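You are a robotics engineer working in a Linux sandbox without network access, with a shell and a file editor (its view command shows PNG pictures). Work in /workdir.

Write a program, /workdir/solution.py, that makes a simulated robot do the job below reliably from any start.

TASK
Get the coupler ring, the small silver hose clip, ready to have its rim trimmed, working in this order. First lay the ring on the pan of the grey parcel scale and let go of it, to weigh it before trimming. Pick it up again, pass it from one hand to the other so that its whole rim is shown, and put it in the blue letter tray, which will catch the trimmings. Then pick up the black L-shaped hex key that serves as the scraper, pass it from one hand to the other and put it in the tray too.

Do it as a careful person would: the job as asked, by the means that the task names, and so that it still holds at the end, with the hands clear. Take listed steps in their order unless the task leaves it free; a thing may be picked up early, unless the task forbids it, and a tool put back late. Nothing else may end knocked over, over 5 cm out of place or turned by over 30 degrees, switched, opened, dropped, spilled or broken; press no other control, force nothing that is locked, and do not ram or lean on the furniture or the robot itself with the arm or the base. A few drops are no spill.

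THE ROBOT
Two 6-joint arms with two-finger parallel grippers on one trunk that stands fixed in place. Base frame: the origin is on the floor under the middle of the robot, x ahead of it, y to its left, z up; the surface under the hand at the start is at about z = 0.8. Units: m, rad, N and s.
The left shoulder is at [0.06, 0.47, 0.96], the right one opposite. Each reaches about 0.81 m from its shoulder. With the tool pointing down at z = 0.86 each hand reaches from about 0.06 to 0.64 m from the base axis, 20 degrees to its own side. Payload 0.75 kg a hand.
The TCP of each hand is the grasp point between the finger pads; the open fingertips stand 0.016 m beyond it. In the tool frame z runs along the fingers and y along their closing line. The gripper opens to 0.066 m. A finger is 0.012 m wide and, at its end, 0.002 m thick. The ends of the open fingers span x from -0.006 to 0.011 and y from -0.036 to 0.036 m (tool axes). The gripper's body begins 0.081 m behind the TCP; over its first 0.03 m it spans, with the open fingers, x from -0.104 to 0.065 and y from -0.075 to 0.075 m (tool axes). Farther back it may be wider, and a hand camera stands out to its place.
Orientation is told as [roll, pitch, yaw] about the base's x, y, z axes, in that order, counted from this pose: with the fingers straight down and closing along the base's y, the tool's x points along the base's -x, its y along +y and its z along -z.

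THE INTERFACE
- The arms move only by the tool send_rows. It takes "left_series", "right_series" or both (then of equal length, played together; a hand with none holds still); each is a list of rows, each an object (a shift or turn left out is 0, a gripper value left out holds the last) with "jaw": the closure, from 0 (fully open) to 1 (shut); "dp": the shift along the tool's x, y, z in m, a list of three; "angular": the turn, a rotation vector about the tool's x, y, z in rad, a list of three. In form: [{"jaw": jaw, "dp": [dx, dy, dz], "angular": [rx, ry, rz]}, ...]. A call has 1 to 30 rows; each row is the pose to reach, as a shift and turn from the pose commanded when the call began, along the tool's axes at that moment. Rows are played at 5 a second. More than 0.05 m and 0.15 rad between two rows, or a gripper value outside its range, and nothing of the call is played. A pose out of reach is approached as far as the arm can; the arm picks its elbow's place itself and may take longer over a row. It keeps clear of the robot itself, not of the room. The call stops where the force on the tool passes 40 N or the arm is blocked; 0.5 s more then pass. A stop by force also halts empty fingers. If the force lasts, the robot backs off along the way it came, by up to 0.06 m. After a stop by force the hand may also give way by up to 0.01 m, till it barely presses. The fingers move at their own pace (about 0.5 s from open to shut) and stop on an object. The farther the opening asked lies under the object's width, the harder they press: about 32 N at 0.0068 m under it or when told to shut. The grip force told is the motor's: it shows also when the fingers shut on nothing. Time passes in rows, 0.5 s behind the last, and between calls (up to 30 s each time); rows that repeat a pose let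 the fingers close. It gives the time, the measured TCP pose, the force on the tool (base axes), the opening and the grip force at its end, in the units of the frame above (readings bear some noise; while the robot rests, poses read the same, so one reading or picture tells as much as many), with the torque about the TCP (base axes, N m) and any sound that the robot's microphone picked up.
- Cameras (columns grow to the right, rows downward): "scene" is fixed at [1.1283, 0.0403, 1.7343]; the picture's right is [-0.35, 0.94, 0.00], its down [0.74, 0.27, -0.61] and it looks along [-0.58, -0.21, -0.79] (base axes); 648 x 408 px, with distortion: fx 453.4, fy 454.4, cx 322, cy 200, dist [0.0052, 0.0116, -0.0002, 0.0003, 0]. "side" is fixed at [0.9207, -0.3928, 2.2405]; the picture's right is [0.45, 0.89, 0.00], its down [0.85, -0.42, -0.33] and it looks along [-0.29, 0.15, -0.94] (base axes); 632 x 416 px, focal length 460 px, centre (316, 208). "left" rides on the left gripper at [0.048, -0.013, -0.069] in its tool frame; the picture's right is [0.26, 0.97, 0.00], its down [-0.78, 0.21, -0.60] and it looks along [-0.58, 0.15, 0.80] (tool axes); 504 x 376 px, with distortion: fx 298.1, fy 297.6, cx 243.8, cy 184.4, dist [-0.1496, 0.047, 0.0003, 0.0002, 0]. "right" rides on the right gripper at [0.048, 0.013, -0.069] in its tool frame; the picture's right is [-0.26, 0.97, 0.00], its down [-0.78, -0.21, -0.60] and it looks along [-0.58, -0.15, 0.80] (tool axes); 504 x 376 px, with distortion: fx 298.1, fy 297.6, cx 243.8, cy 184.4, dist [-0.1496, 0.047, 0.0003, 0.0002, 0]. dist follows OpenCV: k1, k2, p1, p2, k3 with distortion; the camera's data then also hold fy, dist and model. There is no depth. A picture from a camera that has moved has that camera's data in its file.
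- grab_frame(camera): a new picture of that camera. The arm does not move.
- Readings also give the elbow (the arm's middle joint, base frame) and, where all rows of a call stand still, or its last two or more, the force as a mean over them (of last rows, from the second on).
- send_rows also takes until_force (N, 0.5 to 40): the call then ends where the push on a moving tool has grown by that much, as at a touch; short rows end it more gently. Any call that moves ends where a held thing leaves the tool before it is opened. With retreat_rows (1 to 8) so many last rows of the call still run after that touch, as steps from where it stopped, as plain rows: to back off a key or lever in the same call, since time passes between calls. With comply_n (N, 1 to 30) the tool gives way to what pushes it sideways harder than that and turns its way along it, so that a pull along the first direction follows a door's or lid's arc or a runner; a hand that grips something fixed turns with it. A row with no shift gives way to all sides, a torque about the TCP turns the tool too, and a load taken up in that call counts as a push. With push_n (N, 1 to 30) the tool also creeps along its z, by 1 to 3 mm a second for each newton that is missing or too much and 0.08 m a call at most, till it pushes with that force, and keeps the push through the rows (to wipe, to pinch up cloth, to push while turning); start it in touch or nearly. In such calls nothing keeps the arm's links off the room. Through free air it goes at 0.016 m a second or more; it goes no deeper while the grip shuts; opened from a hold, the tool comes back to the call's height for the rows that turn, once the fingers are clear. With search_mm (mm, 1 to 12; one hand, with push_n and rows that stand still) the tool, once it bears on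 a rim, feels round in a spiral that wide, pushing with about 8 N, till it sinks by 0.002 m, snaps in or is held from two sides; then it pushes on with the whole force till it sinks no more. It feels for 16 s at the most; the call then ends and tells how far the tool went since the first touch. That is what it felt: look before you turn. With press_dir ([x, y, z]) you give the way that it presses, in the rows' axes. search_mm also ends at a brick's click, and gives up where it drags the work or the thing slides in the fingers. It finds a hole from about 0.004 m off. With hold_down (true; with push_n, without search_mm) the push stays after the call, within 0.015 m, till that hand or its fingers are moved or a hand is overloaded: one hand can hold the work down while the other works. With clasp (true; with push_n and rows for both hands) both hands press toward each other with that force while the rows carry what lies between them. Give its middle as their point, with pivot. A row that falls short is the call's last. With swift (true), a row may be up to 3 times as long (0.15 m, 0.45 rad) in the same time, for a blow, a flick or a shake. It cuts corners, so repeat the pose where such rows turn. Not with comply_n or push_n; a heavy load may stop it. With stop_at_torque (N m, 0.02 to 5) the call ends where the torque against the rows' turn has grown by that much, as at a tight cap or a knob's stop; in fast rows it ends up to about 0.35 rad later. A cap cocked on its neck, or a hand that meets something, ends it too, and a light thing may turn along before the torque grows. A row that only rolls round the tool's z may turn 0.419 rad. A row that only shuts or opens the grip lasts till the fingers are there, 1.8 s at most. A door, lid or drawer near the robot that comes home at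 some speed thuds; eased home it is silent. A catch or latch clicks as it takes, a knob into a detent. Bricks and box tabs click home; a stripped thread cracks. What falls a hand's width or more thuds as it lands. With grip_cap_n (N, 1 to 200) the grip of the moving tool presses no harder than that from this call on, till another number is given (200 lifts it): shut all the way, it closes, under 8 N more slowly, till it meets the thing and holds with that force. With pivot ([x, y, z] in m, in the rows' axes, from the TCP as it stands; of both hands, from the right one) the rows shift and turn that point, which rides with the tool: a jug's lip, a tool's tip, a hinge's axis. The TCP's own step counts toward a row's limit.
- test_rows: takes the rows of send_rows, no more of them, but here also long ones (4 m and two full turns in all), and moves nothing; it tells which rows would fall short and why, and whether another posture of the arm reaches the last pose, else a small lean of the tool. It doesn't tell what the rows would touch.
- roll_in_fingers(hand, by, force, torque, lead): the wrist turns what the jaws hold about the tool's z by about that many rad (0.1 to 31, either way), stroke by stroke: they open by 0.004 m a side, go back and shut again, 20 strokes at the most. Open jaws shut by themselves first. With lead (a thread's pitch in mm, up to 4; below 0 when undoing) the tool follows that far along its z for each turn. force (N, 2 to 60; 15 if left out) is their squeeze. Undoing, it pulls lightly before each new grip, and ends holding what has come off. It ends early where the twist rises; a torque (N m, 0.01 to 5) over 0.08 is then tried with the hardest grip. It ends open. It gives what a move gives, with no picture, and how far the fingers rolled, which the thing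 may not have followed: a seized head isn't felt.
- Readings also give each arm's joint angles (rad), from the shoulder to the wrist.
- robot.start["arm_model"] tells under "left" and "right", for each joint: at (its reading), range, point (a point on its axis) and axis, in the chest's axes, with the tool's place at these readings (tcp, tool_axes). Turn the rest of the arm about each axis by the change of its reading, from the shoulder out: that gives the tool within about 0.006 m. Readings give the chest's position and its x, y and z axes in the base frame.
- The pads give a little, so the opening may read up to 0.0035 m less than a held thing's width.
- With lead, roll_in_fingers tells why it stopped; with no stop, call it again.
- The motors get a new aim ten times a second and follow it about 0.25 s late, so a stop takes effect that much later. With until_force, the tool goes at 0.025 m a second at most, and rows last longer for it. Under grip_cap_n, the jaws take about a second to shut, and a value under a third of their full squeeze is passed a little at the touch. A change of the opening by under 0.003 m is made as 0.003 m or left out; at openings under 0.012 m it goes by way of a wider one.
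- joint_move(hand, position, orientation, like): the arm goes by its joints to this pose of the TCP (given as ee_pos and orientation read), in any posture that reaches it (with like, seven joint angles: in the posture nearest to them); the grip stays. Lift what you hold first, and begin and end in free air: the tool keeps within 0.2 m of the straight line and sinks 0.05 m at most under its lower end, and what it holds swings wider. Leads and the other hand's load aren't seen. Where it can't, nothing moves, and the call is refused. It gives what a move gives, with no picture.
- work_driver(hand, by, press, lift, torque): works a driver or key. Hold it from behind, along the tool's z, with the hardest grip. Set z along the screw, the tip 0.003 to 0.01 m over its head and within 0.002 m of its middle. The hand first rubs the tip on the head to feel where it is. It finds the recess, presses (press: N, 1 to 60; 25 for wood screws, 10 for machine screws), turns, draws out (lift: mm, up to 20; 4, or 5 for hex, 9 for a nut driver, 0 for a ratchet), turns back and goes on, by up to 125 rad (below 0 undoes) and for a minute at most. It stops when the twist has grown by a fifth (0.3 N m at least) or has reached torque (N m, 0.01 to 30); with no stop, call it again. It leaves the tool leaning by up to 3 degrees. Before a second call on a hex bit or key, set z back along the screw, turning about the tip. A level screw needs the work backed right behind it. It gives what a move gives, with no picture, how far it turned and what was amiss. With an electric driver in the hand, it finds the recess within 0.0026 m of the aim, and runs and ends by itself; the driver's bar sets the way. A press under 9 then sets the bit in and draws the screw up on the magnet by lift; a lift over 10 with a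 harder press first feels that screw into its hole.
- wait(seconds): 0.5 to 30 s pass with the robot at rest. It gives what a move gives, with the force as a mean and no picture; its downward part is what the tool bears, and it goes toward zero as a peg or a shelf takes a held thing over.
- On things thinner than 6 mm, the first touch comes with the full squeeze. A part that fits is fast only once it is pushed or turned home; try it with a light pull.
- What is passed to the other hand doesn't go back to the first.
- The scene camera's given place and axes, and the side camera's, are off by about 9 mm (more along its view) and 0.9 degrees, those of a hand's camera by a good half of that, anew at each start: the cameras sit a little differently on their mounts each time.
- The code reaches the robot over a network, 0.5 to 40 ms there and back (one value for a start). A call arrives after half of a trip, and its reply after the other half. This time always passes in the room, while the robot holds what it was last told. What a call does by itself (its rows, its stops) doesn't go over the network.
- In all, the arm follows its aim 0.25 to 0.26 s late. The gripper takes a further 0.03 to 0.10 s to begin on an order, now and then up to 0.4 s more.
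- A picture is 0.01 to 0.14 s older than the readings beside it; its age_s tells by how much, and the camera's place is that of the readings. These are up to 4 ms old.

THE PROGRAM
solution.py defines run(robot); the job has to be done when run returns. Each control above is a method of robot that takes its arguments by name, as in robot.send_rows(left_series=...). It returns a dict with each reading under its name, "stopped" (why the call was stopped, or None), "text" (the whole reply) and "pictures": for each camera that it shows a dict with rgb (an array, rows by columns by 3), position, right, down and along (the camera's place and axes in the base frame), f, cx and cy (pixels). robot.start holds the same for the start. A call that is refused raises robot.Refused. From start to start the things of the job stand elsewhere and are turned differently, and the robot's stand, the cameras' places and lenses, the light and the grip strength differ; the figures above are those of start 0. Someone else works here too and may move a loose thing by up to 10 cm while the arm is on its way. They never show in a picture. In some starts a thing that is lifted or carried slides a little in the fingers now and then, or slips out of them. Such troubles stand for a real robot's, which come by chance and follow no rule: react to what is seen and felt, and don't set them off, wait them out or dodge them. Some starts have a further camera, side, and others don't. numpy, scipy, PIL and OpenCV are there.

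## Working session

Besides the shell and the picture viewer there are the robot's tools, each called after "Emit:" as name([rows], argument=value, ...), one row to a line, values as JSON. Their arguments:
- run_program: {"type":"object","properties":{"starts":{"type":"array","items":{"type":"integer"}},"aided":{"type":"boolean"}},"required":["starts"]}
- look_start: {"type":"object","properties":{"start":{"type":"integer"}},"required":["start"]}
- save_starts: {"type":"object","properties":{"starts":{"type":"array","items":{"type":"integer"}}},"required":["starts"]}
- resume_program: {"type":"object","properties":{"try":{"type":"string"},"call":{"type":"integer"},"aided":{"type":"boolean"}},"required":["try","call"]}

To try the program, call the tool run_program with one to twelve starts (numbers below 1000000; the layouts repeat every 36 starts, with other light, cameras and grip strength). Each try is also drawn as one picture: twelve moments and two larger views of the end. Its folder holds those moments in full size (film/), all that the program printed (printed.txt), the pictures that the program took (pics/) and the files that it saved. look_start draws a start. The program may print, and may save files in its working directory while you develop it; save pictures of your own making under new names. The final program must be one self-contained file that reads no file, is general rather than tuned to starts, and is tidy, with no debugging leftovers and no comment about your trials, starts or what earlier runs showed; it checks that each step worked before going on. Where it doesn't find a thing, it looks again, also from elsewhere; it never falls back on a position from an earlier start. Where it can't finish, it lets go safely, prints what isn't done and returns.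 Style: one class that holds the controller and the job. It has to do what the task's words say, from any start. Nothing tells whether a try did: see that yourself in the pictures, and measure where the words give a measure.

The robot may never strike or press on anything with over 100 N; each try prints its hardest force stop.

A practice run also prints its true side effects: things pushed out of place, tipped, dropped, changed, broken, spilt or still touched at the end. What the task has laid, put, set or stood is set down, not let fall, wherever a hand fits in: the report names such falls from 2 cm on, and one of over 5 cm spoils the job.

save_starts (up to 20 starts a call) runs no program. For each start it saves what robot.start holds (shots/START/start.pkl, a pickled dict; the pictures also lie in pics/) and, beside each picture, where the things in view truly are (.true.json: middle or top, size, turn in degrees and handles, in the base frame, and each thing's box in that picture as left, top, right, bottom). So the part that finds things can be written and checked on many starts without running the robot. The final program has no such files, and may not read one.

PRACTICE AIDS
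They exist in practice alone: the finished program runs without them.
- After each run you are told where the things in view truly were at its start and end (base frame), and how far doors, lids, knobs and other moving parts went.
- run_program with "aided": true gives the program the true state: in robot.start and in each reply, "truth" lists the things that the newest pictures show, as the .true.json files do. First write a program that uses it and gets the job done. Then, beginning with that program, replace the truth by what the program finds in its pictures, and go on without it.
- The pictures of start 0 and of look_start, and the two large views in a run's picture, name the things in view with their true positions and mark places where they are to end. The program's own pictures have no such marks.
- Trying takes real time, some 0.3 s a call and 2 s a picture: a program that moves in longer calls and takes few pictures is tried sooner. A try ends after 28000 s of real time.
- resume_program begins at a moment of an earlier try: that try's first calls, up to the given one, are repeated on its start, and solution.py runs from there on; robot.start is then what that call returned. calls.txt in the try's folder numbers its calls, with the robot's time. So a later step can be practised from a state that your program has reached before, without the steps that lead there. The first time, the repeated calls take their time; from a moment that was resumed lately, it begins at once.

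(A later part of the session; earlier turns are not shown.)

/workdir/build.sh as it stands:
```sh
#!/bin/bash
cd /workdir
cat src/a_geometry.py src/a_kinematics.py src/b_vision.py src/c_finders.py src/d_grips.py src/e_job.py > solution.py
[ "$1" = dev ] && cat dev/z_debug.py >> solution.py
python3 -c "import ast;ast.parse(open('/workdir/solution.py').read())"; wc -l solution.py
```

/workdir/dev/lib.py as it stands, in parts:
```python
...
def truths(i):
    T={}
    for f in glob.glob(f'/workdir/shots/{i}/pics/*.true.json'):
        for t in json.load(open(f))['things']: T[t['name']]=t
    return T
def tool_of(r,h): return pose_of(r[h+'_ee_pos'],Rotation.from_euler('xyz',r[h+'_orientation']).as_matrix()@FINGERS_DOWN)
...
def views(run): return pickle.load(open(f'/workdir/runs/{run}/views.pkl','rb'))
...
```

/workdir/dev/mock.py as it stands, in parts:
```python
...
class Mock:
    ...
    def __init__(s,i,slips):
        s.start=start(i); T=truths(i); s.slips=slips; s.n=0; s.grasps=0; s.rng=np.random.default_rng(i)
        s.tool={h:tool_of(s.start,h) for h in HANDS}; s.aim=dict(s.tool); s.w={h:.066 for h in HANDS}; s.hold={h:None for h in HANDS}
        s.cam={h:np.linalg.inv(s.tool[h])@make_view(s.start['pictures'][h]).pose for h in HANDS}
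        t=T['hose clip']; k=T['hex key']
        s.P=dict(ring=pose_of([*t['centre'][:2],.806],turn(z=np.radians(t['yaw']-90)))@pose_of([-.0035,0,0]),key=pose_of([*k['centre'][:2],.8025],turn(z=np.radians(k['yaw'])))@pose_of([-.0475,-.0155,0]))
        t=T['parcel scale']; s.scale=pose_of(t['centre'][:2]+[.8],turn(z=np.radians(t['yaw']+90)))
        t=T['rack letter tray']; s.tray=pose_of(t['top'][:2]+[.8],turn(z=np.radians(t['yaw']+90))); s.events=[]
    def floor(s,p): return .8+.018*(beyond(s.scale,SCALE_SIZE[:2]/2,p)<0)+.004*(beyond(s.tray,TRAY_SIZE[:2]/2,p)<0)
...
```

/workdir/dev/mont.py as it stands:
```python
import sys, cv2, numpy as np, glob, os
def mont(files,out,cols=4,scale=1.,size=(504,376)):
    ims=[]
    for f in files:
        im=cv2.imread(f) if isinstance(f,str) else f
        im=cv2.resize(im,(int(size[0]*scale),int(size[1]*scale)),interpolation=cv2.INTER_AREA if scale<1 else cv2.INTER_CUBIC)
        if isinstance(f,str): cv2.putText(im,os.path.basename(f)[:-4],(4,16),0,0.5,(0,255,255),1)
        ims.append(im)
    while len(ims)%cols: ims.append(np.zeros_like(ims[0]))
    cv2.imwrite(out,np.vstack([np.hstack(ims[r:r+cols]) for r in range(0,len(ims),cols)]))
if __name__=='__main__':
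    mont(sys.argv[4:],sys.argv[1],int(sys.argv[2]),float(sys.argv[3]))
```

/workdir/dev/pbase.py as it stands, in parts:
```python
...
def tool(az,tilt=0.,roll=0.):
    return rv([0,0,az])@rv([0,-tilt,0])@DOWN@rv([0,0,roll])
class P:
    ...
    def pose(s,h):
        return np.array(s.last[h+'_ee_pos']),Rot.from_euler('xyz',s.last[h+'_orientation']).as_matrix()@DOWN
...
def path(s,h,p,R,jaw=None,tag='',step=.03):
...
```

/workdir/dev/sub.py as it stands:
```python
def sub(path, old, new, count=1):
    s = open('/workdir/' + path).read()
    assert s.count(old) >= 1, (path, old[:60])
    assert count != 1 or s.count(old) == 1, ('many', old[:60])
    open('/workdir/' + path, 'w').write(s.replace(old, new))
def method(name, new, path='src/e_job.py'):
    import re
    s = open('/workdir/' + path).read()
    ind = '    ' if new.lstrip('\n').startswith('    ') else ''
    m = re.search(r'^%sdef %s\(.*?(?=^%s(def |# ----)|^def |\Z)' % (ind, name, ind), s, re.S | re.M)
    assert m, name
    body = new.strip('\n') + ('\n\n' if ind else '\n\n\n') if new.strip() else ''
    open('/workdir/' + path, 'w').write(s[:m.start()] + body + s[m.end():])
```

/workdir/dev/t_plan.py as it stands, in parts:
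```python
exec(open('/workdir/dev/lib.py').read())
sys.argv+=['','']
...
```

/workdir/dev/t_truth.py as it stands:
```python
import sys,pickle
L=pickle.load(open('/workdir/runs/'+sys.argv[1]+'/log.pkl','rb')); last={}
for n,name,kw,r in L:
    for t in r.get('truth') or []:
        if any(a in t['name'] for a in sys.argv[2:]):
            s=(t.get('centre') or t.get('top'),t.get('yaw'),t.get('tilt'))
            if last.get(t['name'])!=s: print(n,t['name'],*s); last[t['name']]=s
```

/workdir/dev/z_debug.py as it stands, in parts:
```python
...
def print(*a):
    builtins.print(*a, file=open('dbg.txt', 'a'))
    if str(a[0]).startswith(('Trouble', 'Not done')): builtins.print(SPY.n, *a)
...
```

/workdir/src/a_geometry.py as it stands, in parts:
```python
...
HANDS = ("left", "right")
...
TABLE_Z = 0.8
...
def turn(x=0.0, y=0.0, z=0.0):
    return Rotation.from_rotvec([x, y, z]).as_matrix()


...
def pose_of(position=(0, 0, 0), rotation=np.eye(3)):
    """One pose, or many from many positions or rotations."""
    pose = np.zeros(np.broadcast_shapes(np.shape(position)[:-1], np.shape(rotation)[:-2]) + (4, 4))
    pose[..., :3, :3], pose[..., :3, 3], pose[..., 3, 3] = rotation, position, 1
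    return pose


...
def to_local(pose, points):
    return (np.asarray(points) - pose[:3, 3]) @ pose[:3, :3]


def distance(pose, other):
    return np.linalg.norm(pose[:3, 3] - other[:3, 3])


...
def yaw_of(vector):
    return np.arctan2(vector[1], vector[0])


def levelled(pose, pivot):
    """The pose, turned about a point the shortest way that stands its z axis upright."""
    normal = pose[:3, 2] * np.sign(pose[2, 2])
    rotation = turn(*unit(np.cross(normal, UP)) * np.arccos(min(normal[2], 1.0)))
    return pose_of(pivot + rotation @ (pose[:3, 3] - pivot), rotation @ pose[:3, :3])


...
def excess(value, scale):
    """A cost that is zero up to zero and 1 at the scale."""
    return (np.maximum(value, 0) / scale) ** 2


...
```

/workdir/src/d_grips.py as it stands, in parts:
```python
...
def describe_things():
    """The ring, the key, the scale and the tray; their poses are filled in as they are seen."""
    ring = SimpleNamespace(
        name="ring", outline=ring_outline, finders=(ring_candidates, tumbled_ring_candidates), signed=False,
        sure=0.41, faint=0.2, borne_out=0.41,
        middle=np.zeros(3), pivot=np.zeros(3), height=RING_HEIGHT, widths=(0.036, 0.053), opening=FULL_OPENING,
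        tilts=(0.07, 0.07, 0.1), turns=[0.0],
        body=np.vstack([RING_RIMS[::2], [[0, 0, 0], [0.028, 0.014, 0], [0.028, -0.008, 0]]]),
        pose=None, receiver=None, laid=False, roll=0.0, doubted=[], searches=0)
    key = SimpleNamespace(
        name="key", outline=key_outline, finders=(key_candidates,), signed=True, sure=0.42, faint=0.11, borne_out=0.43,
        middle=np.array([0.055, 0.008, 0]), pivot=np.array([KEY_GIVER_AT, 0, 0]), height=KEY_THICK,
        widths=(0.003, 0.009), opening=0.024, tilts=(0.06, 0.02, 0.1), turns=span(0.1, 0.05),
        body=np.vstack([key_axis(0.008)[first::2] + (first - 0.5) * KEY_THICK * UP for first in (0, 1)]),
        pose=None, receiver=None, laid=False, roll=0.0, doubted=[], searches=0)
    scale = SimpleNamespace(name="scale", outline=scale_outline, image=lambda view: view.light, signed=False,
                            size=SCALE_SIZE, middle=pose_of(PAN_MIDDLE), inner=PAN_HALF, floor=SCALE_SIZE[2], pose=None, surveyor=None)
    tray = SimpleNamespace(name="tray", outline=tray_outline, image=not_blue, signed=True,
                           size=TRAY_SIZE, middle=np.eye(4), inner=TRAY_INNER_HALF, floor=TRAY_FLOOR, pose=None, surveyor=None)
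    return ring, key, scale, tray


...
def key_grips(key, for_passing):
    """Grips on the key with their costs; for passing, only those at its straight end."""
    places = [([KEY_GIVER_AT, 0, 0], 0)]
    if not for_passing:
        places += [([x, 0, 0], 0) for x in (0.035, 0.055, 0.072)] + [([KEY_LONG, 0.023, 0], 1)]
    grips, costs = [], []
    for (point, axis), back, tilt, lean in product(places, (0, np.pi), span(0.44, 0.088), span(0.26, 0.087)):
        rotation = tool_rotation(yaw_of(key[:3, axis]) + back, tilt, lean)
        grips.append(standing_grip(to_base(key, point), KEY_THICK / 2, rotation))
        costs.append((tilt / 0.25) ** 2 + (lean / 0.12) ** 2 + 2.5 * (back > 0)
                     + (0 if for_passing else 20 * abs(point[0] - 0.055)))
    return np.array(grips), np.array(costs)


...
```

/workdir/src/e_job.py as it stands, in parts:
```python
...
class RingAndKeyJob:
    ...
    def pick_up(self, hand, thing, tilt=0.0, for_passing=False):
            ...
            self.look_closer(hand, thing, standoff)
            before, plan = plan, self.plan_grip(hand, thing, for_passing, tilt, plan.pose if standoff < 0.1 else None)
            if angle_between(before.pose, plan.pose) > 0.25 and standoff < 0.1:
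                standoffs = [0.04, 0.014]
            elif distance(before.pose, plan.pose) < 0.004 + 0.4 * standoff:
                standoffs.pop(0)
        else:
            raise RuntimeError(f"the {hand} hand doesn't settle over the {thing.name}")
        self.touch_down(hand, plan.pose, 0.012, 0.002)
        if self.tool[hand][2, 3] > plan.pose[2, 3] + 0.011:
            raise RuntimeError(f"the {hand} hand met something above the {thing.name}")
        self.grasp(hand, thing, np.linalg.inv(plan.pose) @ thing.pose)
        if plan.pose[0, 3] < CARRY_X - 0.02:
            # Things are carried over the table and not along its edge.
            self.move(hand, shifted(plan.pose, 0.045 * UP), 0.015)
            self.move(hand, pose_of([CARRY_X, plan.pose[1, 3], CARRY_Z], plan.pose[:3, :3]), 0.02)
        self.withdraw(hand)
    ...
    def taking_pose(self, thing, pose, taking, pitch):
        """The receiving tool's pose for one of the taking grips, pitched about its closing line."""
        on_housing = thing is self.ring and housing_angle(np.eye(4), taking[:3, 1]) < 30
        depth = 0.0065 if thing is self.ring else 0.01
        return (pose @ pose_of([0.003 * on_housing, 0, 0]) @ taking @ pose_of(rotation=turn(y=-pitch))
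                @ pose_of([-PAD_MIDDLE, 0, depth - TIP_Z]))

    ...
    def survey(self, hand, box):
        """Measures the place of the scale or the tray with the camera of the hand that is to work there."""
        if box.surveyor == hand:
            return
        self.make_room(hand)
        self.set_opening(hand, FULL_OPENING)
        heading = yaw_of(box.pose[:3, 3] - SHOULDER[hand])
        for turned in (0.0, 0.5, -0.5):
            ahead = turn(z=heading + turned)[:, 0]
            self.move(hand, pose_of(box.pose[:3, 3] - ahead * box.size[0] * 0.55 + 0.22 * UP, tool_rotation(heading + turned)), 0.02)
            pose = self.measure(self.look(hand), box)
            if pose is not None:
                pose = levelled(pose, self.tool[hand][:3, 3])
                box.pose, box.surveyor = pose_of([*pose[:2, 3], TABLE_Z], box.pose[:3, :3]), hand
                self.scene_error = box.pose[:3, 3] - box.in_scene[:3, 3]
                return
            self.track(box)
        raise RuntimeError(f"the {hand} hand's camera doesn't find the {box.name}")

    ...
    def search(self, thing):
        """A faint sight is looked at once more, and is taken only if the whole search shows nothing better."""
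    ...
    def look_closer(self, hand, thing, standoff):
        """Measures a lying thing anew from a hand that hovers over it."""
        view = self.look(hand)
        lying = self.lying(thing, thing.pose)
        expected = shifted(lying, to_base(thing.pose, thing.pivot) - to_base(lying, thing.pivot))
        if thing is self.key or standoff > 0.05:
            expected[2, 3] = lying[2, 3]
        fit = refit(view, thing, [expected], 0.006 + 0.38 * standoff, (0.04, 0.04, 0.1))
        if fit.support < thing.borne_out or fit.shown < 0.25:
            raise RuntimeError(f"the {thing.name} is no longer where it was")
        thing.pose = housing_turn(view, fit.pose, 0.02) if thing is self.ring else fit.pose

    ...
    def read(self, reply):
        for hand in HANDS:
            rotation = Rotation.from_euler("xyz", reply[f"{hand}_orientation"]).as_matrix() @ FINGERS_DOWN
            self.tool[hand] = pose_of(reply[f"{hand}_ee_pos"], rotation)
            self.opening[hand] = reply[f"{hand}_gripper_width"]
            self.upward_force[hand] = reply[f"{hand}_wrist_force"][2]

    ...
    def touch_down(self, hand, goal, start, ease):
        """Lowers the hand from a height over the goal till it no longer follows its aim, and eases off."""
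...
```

View /workdir/v/a.png

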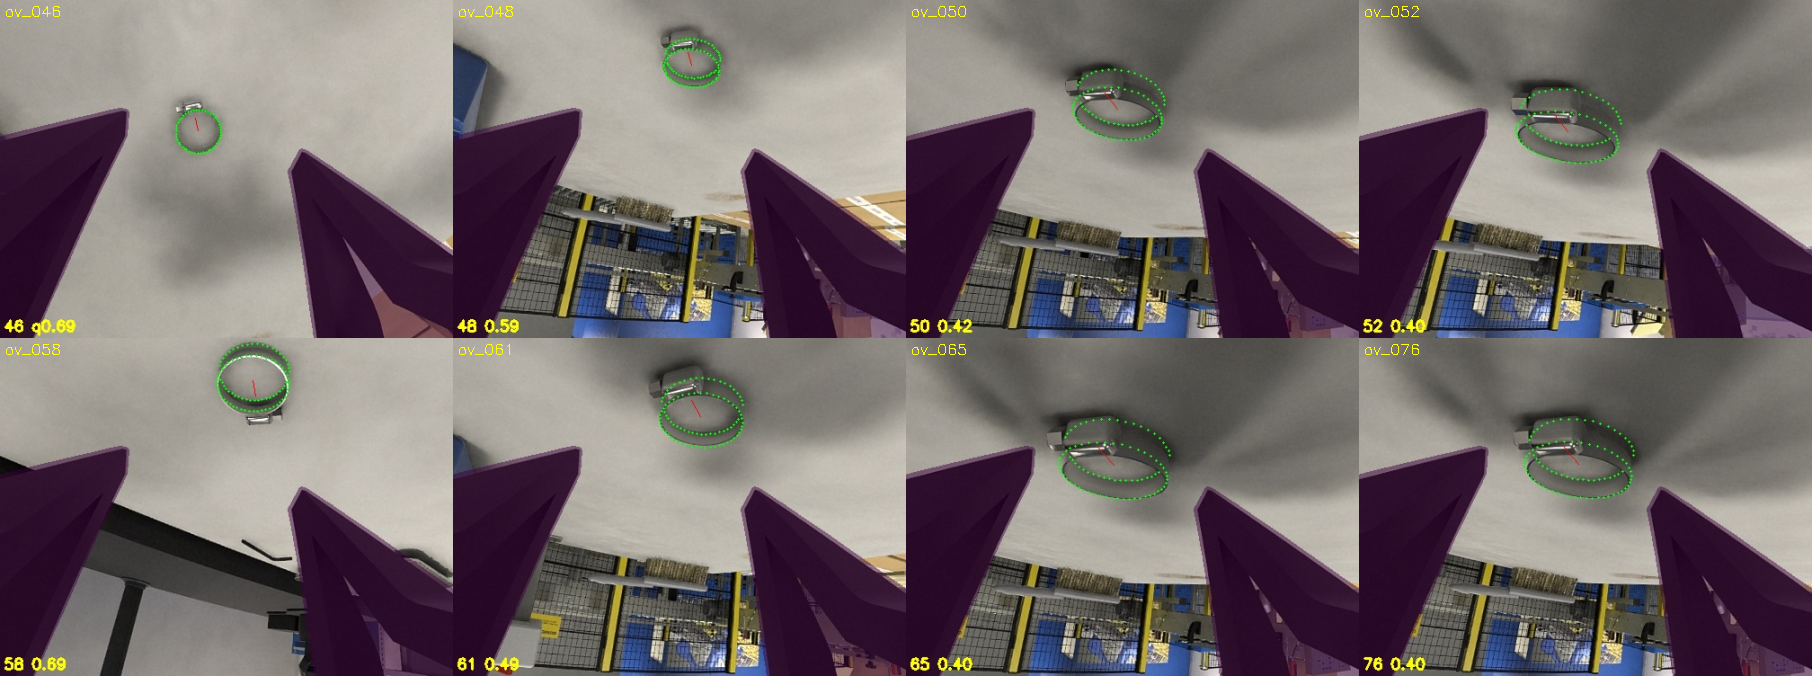

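```bash
cd /workdir && sed -n '12,24p' runs/014_start12/dbg.txt | cut -c1-150; cat > dev/t_survey.py <<'E'
from lib import *
for run in [os.path.basename(os.path.dirname(p)) for p in sorted(glob.glob('runs/01[3-9]*/views.pkl'))]:
    S={}; out=[]; V=views(run); T=truths(int(run.split('start')[1])%36); last=None
    for d in V:
        if d['kind']=='box':
            if d['rgb'].shape[1]!=504: S[d['what']]=d['fit']
            elif d['support']>.55 and not any(e['n']==d['n'] and e['kind']=='sight' for e in V):
                h=min(HANDS,key=lambda h:distance(d['tool'][h],d['pose'])); t=d['tool'][h][:3,3]; P=levelled(d['fit'],t)
                dy=(yaw_of(S[d['what']][:3,0])-yaw_of(P[:3,0])+np.pi/2)%np.pi-np.pi/2
                tr=np.array(T['parcel scale']['centre'][:2] if d['what']=='scale' else T['rack letter tray']['top'][:2])
                Q=t+turn(z=dy)@(P[:3,3]-t); o='%s %s yaw %.0f err %s > %s'%(h[0],d['what'],np.degrees(dy),((P[:2,3]-tr)*1e3).round(),((Q[:2]-tr)*1e3).round())
                if d['what']=='scale': out.append(o)
    print(run[1:].replace('start',''),' | '.join(out[:2]))
E
python3 dev/t_survey.py
```

```text
[10] t20 find ring
  [12] sight ring q 0.58 sup 0.63 shown 1.00 at [0.432 0.106 0.803] off [  6. -11.  -3.]
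[12] t25 survey left scale
    box now [ 0.295 -0.244]
[12] t25 pick_up left ring
  [14] look_closer ring sup 0.69 shown 1.00 moved [13.5 -2.1 10. ] rot [-1. -0.  0.] hturn -8
  [16] look_closer ring sup 0.62 shown 1.00 moved [2.6 2.5 0.2] rot [ 0. -0.  0.] hturn -0
  [19] look_closer ring sup 0.59 shown 1.00 moved [-0.7 -0.3 -2.3] rot [ 0. -0. -0.] hturn -0
  [27] touched, off goal mm [ 0.1  0.4 -0.3] tilt 30
  [28] grasp w 0.0408 in hand [ 3.5  0.  12.5]
   !! call 29 send_rows stopped in row 5 (left hand): the held thing left the tool; the commanded pose is now the measured one |  []
Trouble in weighing the ring: the ring slipped out of the left hand
[31] t56 recover 
13_0 l scale yaw 3 err [-13. -18.] > [  1. -13.]
13_10 l scale yaw -4 err [-1. 16.] > [-16.   9.]
13_11 l scale yaw 0 err [ 2. -6.] > [ 3. -6.]
13_4 l scale yaw 1 err [1. 4.] > [3. 5.]
13_5 r scale yaw -1 err [1. 9.] > [1. 9.] | l scale yaw 2 err [-15.  -2.] > [-10.  -1.]
13_6 r scale yaw 3 err [-2. -8.] > [-7. -6.] | l scale yaw 4 err [4. 5.] > [11. 10.]
14_0 l scale yaw 3 err [-13. -18.] > [  0. -13.]
14_12 l scale yaw 1 err [-30.   2.] > [-26.   3.]
14_13 l scale yaw 4 err [-39. -35.] > [-16. -27.] | r scale yaw 3 err [ 1. -5.] > [-3.  3.]
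14_14 r scale yaw -2 err [28.  1.] > [32. -1.] | l scale yaw -1 err [ -3. -10.] > [ -5. -11.]
14_15 r scale yaw -1 err [-8.  7.] > [-6.  7.]
14_17 l scale yaw -3 err [13.  2.] > [ 6. -1.]
```

```bash
cd /workdir && python3 - <<'E'
import sys; sys.path.insert(0,'dev')
from lib import *
for run,a,b in (('014_start12',24,31),('014_start0',112,118)):
  L=pickle.load(open(f'runs/{run}/log.pkl','rb'))
  for n,name,kw,r in L[a:b]:
    if 'left_ee_pos' in r:
        h='left'; T=tool_of(r,h); k=[t for t in r.get('truth') or [] if t['name']=='hose clip']
        print(n,r['clock'],T[:3,3].round(4),np.round(r[h+'_wrist_force']),r[h+'_gripper_width'],r[h+'_grasp_force'],[(t['centre'],t['yaw'],t['tilt']) for t in k])
E
python3 dev/t_truth.py 014_start0 clip | sed -n '14,40p' | tr '\n' ';'; grep -n "tip_over" runs/014*/dbg.txt
```

```text
25 48.1 [0.4503 0.1078 0.8259] [15. -5. 13.] 0.0648 0.1 [([0.439, 0.102, 0.806], -30.0, 0)]
26 48.8 [0.4505 0.1077 0.8257] [12. -3. 18.] 0.0645 0.0 [([0.439, 0.102, 0.806], -30.0, 0)]
27 49.5 [0.45   0.1082 0.8261] [-4.  5.  6.] 0.0659 0.0 [([0.439, 0.102, 0.806], -30.0, 0)]
28 50.5 [0.4497 0.1074 0.8259] [-5.  3.  5.] 0.0408 33.1 [([0.439, 0.1, 0.806], -30.0, 2)]
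29 52.5 [0.4479 0.1085 0.9006] [ 17. -10.   3.] 0.0 18.9 [([0.451, 0.106, 0.806], -35.0, 0)]
30 53.2 [0.4476 0.1085 0.8968] [-2.  1.  3.] 0.0 18.4 [([0.451, 0.106, 0.806], -35.0, 0)]
31 55.7 [0.4474 0.1086 0.8961] [-2.  1.  4.] 0.0 18.6 [([0.451, 0.106, 0.806], -35.0, 0)]
113 175.4 [ 0.3217 -0.2254  0.8325] [-10.  25.   8.] 0.066 0.1 [([0.315, -0.231, 0.824], -138.0, 0)]
114 176.1 [ 0.3215 -0.2252  0.8324] [ 10. -24.   0.] 0.066 0.0 [([0.315, -0.231, 0.824], -138.0, 0)]
115 177.5 [ 0.3207 -0.2245  0.8327] [ 3. -8.  1.] 0.0397 31.9 [([0.312, -0.231, 0.825], -140.0, 3)]
116 180.0 [ 0.3208 -0.2196  0.857 ] [ 3. -7.  0.] 0.0 24.8 [([0.316, -0.233, 0.824], -145.0, 0)]
117 180.7 [ 0.3201 -0.2177  0.8504] [ 2. -4.  4.] 0.0 25.1 [([0.316, -0.233, 0.824], -145.0, 0)]
118 183.3 [ 0.3202 -0.2178  0.8488] [-0. -1.  5.] 0.0 24.7 [([0.316, -0.233, 0.824], -145.0, 0)]
43 hose clip [0.295, -0.248, 0.825] -140.0 4;44 hose clip [0.296, -0.248, 0.824] -140.0 0;68 hose clip [0.295, -0.248, 0.825] -143.0 0;69 hose clip [0.295, -0.244, 0.847] -142.0 2;70 hose clip [0.295, -0.244, 0.851] -142.0 2;71 hose clip [0.296, -0.245, 0.854] -142.0 1;72 hose clip [0.355, -0.219, 0.899] -142.0 2;73 hose clip [0.345, -0.2, 0.894] -142.0 3;74 hose clip [0.347, -0.201, 0.912] -142.0 3;77 hose clip [0.314, -0.228, 0.915] -138.0 2;79 hose clip [0.313, -0.231, 0.856] -139.0 2;80 hose clip [0.315, -0.23, 0.851] -138.0 2;81 hose clip [0.315, -0.23, 0.848] -138.0 2;82 hose clip [0.315, -0.229, 0.84] -138.0 2;83 hose clip [0.314, -0.229, 0.833] -138.0 3;84 hose clip [0.315, -0.233, 0.835] -138.0 1;85 hose clip [0.315, -0.232, 0.831] -138.0 1;86 hose clip [0.314, -0.231, 0.825] -138.0 2;87 hose clip [0.314, -0.232, 0.825] -138.0 2;88 hose clip [0.315, -0.233, 0.825] -138.0 1;89 hose clip [0.315, -0.234, 0.824] -138.0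 0;90 hose clip [0.314, -0.231, 0.825] -138.0 2;91 hose clip [0.315, -0.231, 0.824] -138.0 0;115 hose clip [0.312, -0.231, 0.825] -140.0 3;116 hose clip [0.316, -0.233, 0.824] -145.0 0;120 hose clip [0.316, -0.232, 0.824] -145.0 0;143 hose clip [0.313, -0.232, 0.825] -147.0 2;
```

```bash
cd /workdir && python3 - <<'E'
import sys; sys.path.insert(0,'dev')
from lib import *
for p in sorted(glob.glob('runs/01[034]*/log.pkl')):
  L=pickle.load(open(p,'rb')); o=[]; prev=None
  for n,name,kw,r in L:
    if 'left_ee_pos' in r:
        for h in HANDS:
            if prev and r[h+'_gripper_width']<.001 and prev[h+'_gripper_width']>=.001:
                T=tool_of(r,h); P=tool_of(prev,h)
                o.append('%d:%s %s w%.4f F%.0f>%.0f z%.3f>%.3f tilt%.0f'%(n,h[0],'SLIP' if r.get('stopped') else 'shut',prev[h+'_gripper_width'],prev[h+'_grasp_force'],r[h+'_grasp_force'],P[2,3],T[2,3],np.degrees(np.arccos(-T[2,2]))))
        prev=r
  if o: print(p[5:-8],' | '.join(o[:6]))
E
```

```text
010_start0 426:r shut w0.0217 F0>26 z0.822>0.823 tilt16 | 500:r shut w0.0240 F0>25 z0.833>0.834 tilt0 | 582:r shut w0.0226 F0>25 z0.822>0.823 tilt21 | 725:r shut w0.0238 F0>25 z0.820>0.819 tilt16 | 804:r shut w0.0230 F0>25 z0.823>0.823 tilt28 | 1001:r shut w0.0239 F1>25 z0.833>0.834 tilt0
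010_start4 67:l SLIP w0.0389 F28>21 z0.837>0.900 tilt43 | 185:l SLIP w0.0046 F27>22 z0.818>0.924 tilt0 | 266:r shut w0.0233 F0>20 z0.835>0.834 tilt7 | 340:r shut w0.0240 F0>21 z0.836>0.836 tilt7 | 415:r shut w0.0240 F0>21 z0.836>0.835 tilt7 | 488:r shut w0.0242 F1>20 z0.834>0.834 tilt0
010_start6 357:l shut w0.0238 F0>26 z0.816>0.815 tilt0
013_start0 117:l SLIP w0.0392 F32>25 z0.862>0.922 tilt49
013_start4 137:l SLIP w0.0046 F27>21 z0.819>0.857 tilt1
014_start0 116:l SLIP w0.0397 F32>25 z0.833>0.857 tilt49 | 202:l shut w0.0242 F0>23 z0.818>0.820 tilt5
014_start12 29:l SLIP w0.0408 F33>19 z0.826>0.901 tilt30
```

```bash
cd /workdir && for f in runs/01[034]*/dbg.txt runs/00[789]*/dbg.txt; do python3 - $f <<'E'
import sys,re
L=open(sys.argv[1]).read().split('\n'); o=[]
for i,l in enumerate(L):
    m=re.search(r'grasp w (0\.0[345]\d+)',l)
    if m and 'touched' in L[i-1]:
        o.append('%s/%s%s'%(L[i-1].split('tilt')[1].strip(),m.group(1)[3:],'SLIP' if any('left the tool' in x for x in L[i+1:i+3]) else ''))
print(sys.argv[1][6:-8].replace('start',''),' '.join(o),end=' | ')
E
done
```

```text
10_0 30/408 50/400 50/392 | 10_2 30/407 40/390 | 10_3 30/393 40/390 | 10_4 30/408 45/389SLIP nan/408 0/408 | 10_6 nan/406 0/407 | 10_7 5/403 0/407 | 13_0 30/401 50/390 50/392SLIP | 13_10 30/412 50/395 | 13_11 30/405 50/405 | 13_4 30/408 50/391 | 13_5 25/393 25/393 | 13_6 0/409 0/404 | 14_0 30/400 50/391 50/397SLIP 50/394 | 14_12 30/408SLIP 30/389 45/392 40/389 | 14_13 0/407 0/410 0/404 | 14_14 0/406 0/406 | 14_15 15/407 0/389 | 14_17 30/396 30/409 | 09_0 30/404 50/396 50/390 | 09_6 0/410 0/403 | 09_9 30/406 25/403 | 
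```

```bash
cd /workdir && python3 - <<'E'
import sys; sys.path.insert(0,'/workdir/dev')
from sub import *
E='src/e_job.py'
sub(E,'self.touch_down(hand, plan.pose, 0.012, 0.002)','self.touch_down(hand, plan.pose, 0.012, -0.001)')
sub(E,'depth = 0.0065 if thing is self.ring else 0.01','depth = 0.0065 if thing is self.ring else 0.0085')
sub('src/d_grips.py','widths=(0.003, 0.009)','widths=(0.002, 0.009)')
sub(E,'if fit.support < thing.borne_out or fit.shown < 0.25:','if fit.support < thing.borne_out - 0.07 * (standoff < 0.05) or fit.shown < 0.25:')
sub(E,'''                pose = levelled(pose, self.tool[hand][:3, 3])
                box.pose, box.surveyor = pose_of([*pose[:2, 3], TABLE_Z], box.pose[:3, :3]), hand
''','''                # The hand isn't turned quite as it reads; the box itself shows by how much.
                place = self.tool[hand][:3, 3] + box.pose[:3, :3] @ -to_local(pose, self.tool[hand][:3, 3])
                box.pose, box.surveyor = pose_of([*place[:2], TABLE_Z], box.pose[:3, :3]), hand
''')
sub('src/d_grips.py','''        costs.append((tilt / 0.25) ** 2 + (lean / 0.12) ** 2 + 2.5 * (back > 0)
                     + (0 if for_passing else 20 * abs(point[0] - 0.055)))''','''        # A key that points back at the giver would hang before that hand, black on black.
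        drawback = excess(-key[:3, 0] @ rotation[:, 2] - 0.08, 0.025) if for_passing else 20 * abs(point[0] - 0.055)
        costs.append((tilt / 0.25) ** 2 + (lean / 0.12) ** 2 + 2.5 * (back > 0) + drawback)''')
E
cat dev/t_plan.py | head -40
```

```text
exec(open('/workdir/dev/lib.py').read())
sys.argv+=['','']
exec('def tpose'+open('/workdir/dev/t_find.py').read().split("def tpose")[1].split("ims=[]")[0])
def job(i):
    s=start(i);J=RingAndKeyJob(SimpleNamespace(start=s));T=truths(i)
    for n in('ring','key','scale','tray'): getattr(J,n).pose=tpose(n,T)
    J.key.pose[2,3]=.8025
    if J.scale.pose[0,0]<0: J.scale.pose=J.scale.pose@pose_of(rotation=turn(z=np.pi))
    return J
if __name__=='__main__':
  for i in map(int,sys.argv[1:-2]) if sys.argv[1] else range(36):
    J=job(i);t=time.time()
    f=lambda p:'%.0f/%.0f'%(min(p.cost,999),np.degrees(np.arccos(-p.pose[2,2])))
    P={n:[fn(h) for h in HANDS] for n,fn in dict(ring=lambda h:J.plan_grip(h,J.ring),pan=lambda h:J.plan_place(h,J.ring,J.scale),key=lambda h:J.plan_grip(h,J.key,True),trayR=lambda h:J.plan_place(h,J.ring,J.tray)).items()}
    r=HANDS[np.argmin([p.cost for p in P['trayR']])];g=OTHER[r]
    out='%d R=%s '%(i,r[0])+' '.join('%s %s'%(n,'|'.join(f(p) for p in ps)) for n,ps in P.items())
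    pan=P['pan'][HANDS.index(g)]
    if pan.cost<100:
        J2=job(i);J2.ring.pose=J.lying(J.ring,pan.pose@J.likely_hold(J.ring,pan.tilt));out+=' repick '+f(J2.plan_grip(g,J2.ring))
    p=P['trayR'][HANDS.index(r)];J.held[r]=J.ring;J.in_hand[r]=J.likely_hold(J.ring,np.clip(p.tilt,.2,.4));p=J.plan_place(r,J.ring,J.tray);out+=' ringT '+f(p);J.ring.pose=J.lying(J.ring,p.pose@J.in_hand[r])
    J.held[r]=J.key;J.in_hand[r]=J.likely_hold(J.key,np.clip(p.tilt,.2,.4));out+=' trayK '+f(J.plan_place(r,J.key,J.tray))
    print(out,'%.1fs'%(time.time()-t))
```

```bash
cd /workdir && (python3 dev/t_plan.py $(seq 0 17) > /tmp/p1.txt & python3 dev/t_plan.py $(seq 18 35) > /tmp/p2.txt; wait); cat /tmp/p1.txt /tmp/p2.txt | awk '{printf "%s %s key %s trayR %s; ",$1,$2,$8,$10; if (NR%3==0) print ""}'; ./build.sh dev && python3 dev/names.py && python3 dev/mock.py 13 | tail -5
```

```text
0 R=r key 1/5|1/7 trayR 999/36|6/24; 1 R=r key 0/0|93/21 trayR 4/20|1/12; 2 R=r key 1/11|0/0 trayR 999/36|4/20; 
3 R=r key 0/0|0/0 trayR 241/36|6/24; 4 R=r key 0/nan|0/nan trayR 215/36|7/24; 5 R=r key 0/5|2/10 trayR 6/24|1/16; 
6 R=l key 0/0|6/25 trayR 7/24|999/36; 7 R=l key 0/0|186/29 trayR 0/12|350/36; 8 R=r key 2/7|0/0 trayR 85/36|6/24; 
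9 R=r key 0/0|54/21 trayR 31/32|1/12; 10 R=r key 6/7|7/11 trayR 230/36|2/12; 11 R=r key 0/0|0/0 trayR 208/36|2/12; 
12 R=r key 0/0|2/0 trayR 197/36|2/12; 13 R=r key 105/21|0/0 trayR 999/36|0/12; 14 R=l key 0/0|999/29 trayR 2/16|999/36; 
15 R=l key 1/0|1/0 trayR 0/8|11/36; 16 R=r key 3/7|0/0 trayR 187/36|1/8; 17 R=r key 0/0|0/0 trayR 20/36|6/24; 
18 R=r key 0/0|2/7 trayR 376/36|7/20; 19 R=l key 0/0|1/10 trayR 0/8|9/36; 20 R=r key 22/18|0/0 trayR 44/36|3/12; 
21 R=r key 2/nan|0/0 trayR 999/36|0/12; 22 R=r key 1/5|2/0 trayR 999/36|3/12; 23 R=l key 0/nan|999/29 trayR 2/16|232/36; 
24 R=l key 0/5|19/18 trayR 0/8|44/36; 25 R=r key 57/16|0/0 trayR 499/36|1/8; 26 R=l key 7/7|84/21 trayR 7/24|33/36; 
27 R=r key 0/0|0/0 trayR 181/36|0/8; 28 R=r key 0/0|0/0 trayR 17/36|0/0; 29 R=l key 0/0|999/29 trayR 6/12|999/36; 
30 R=r key 0/0|2/0 trayR 95/36|6/12; 31 R=r key 0/nan|0/nan trayR 999/36|2/12; 32 R=r key 1/5|1/5 trayR 17/36|1/8; 
33 R=r key 0/0|112/25 trayR 999/36|4/16; 34 R=r key 2/0|1/10 trayR 6/28|2/12; 35 R=l key 0/0|0/10 trayR 0/0|75/36; 
1564 solution.py
undefined set()
no such attr set() unused methods set()
unused set()
long lines 20
13 calls 256 ['ring laid by right on 0.818', 'ring laid by right on 0.800', 'ring passed', 'ring laid by right on 0.804', 'key laid by left on 0.800', 'key passed', 'key laid by right on 0.804']/workdir/dev/t_plan.py:13: RuntimeWarning: invalid value encountered in arccos
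  f=lambda p:'%.0f/%.0f'%(min(p.cost,999),np.degrees(np.arccos(-p.pose[2,2])))
/workdir/dev/t_plan.py:13: RuntimeWarning: invalid value encountered in arccos
  f=lambda p:'%.0f/%.0f'%(min(p.cost,999),np.degrees(np.arccos(-p.pose[2,2])))
```

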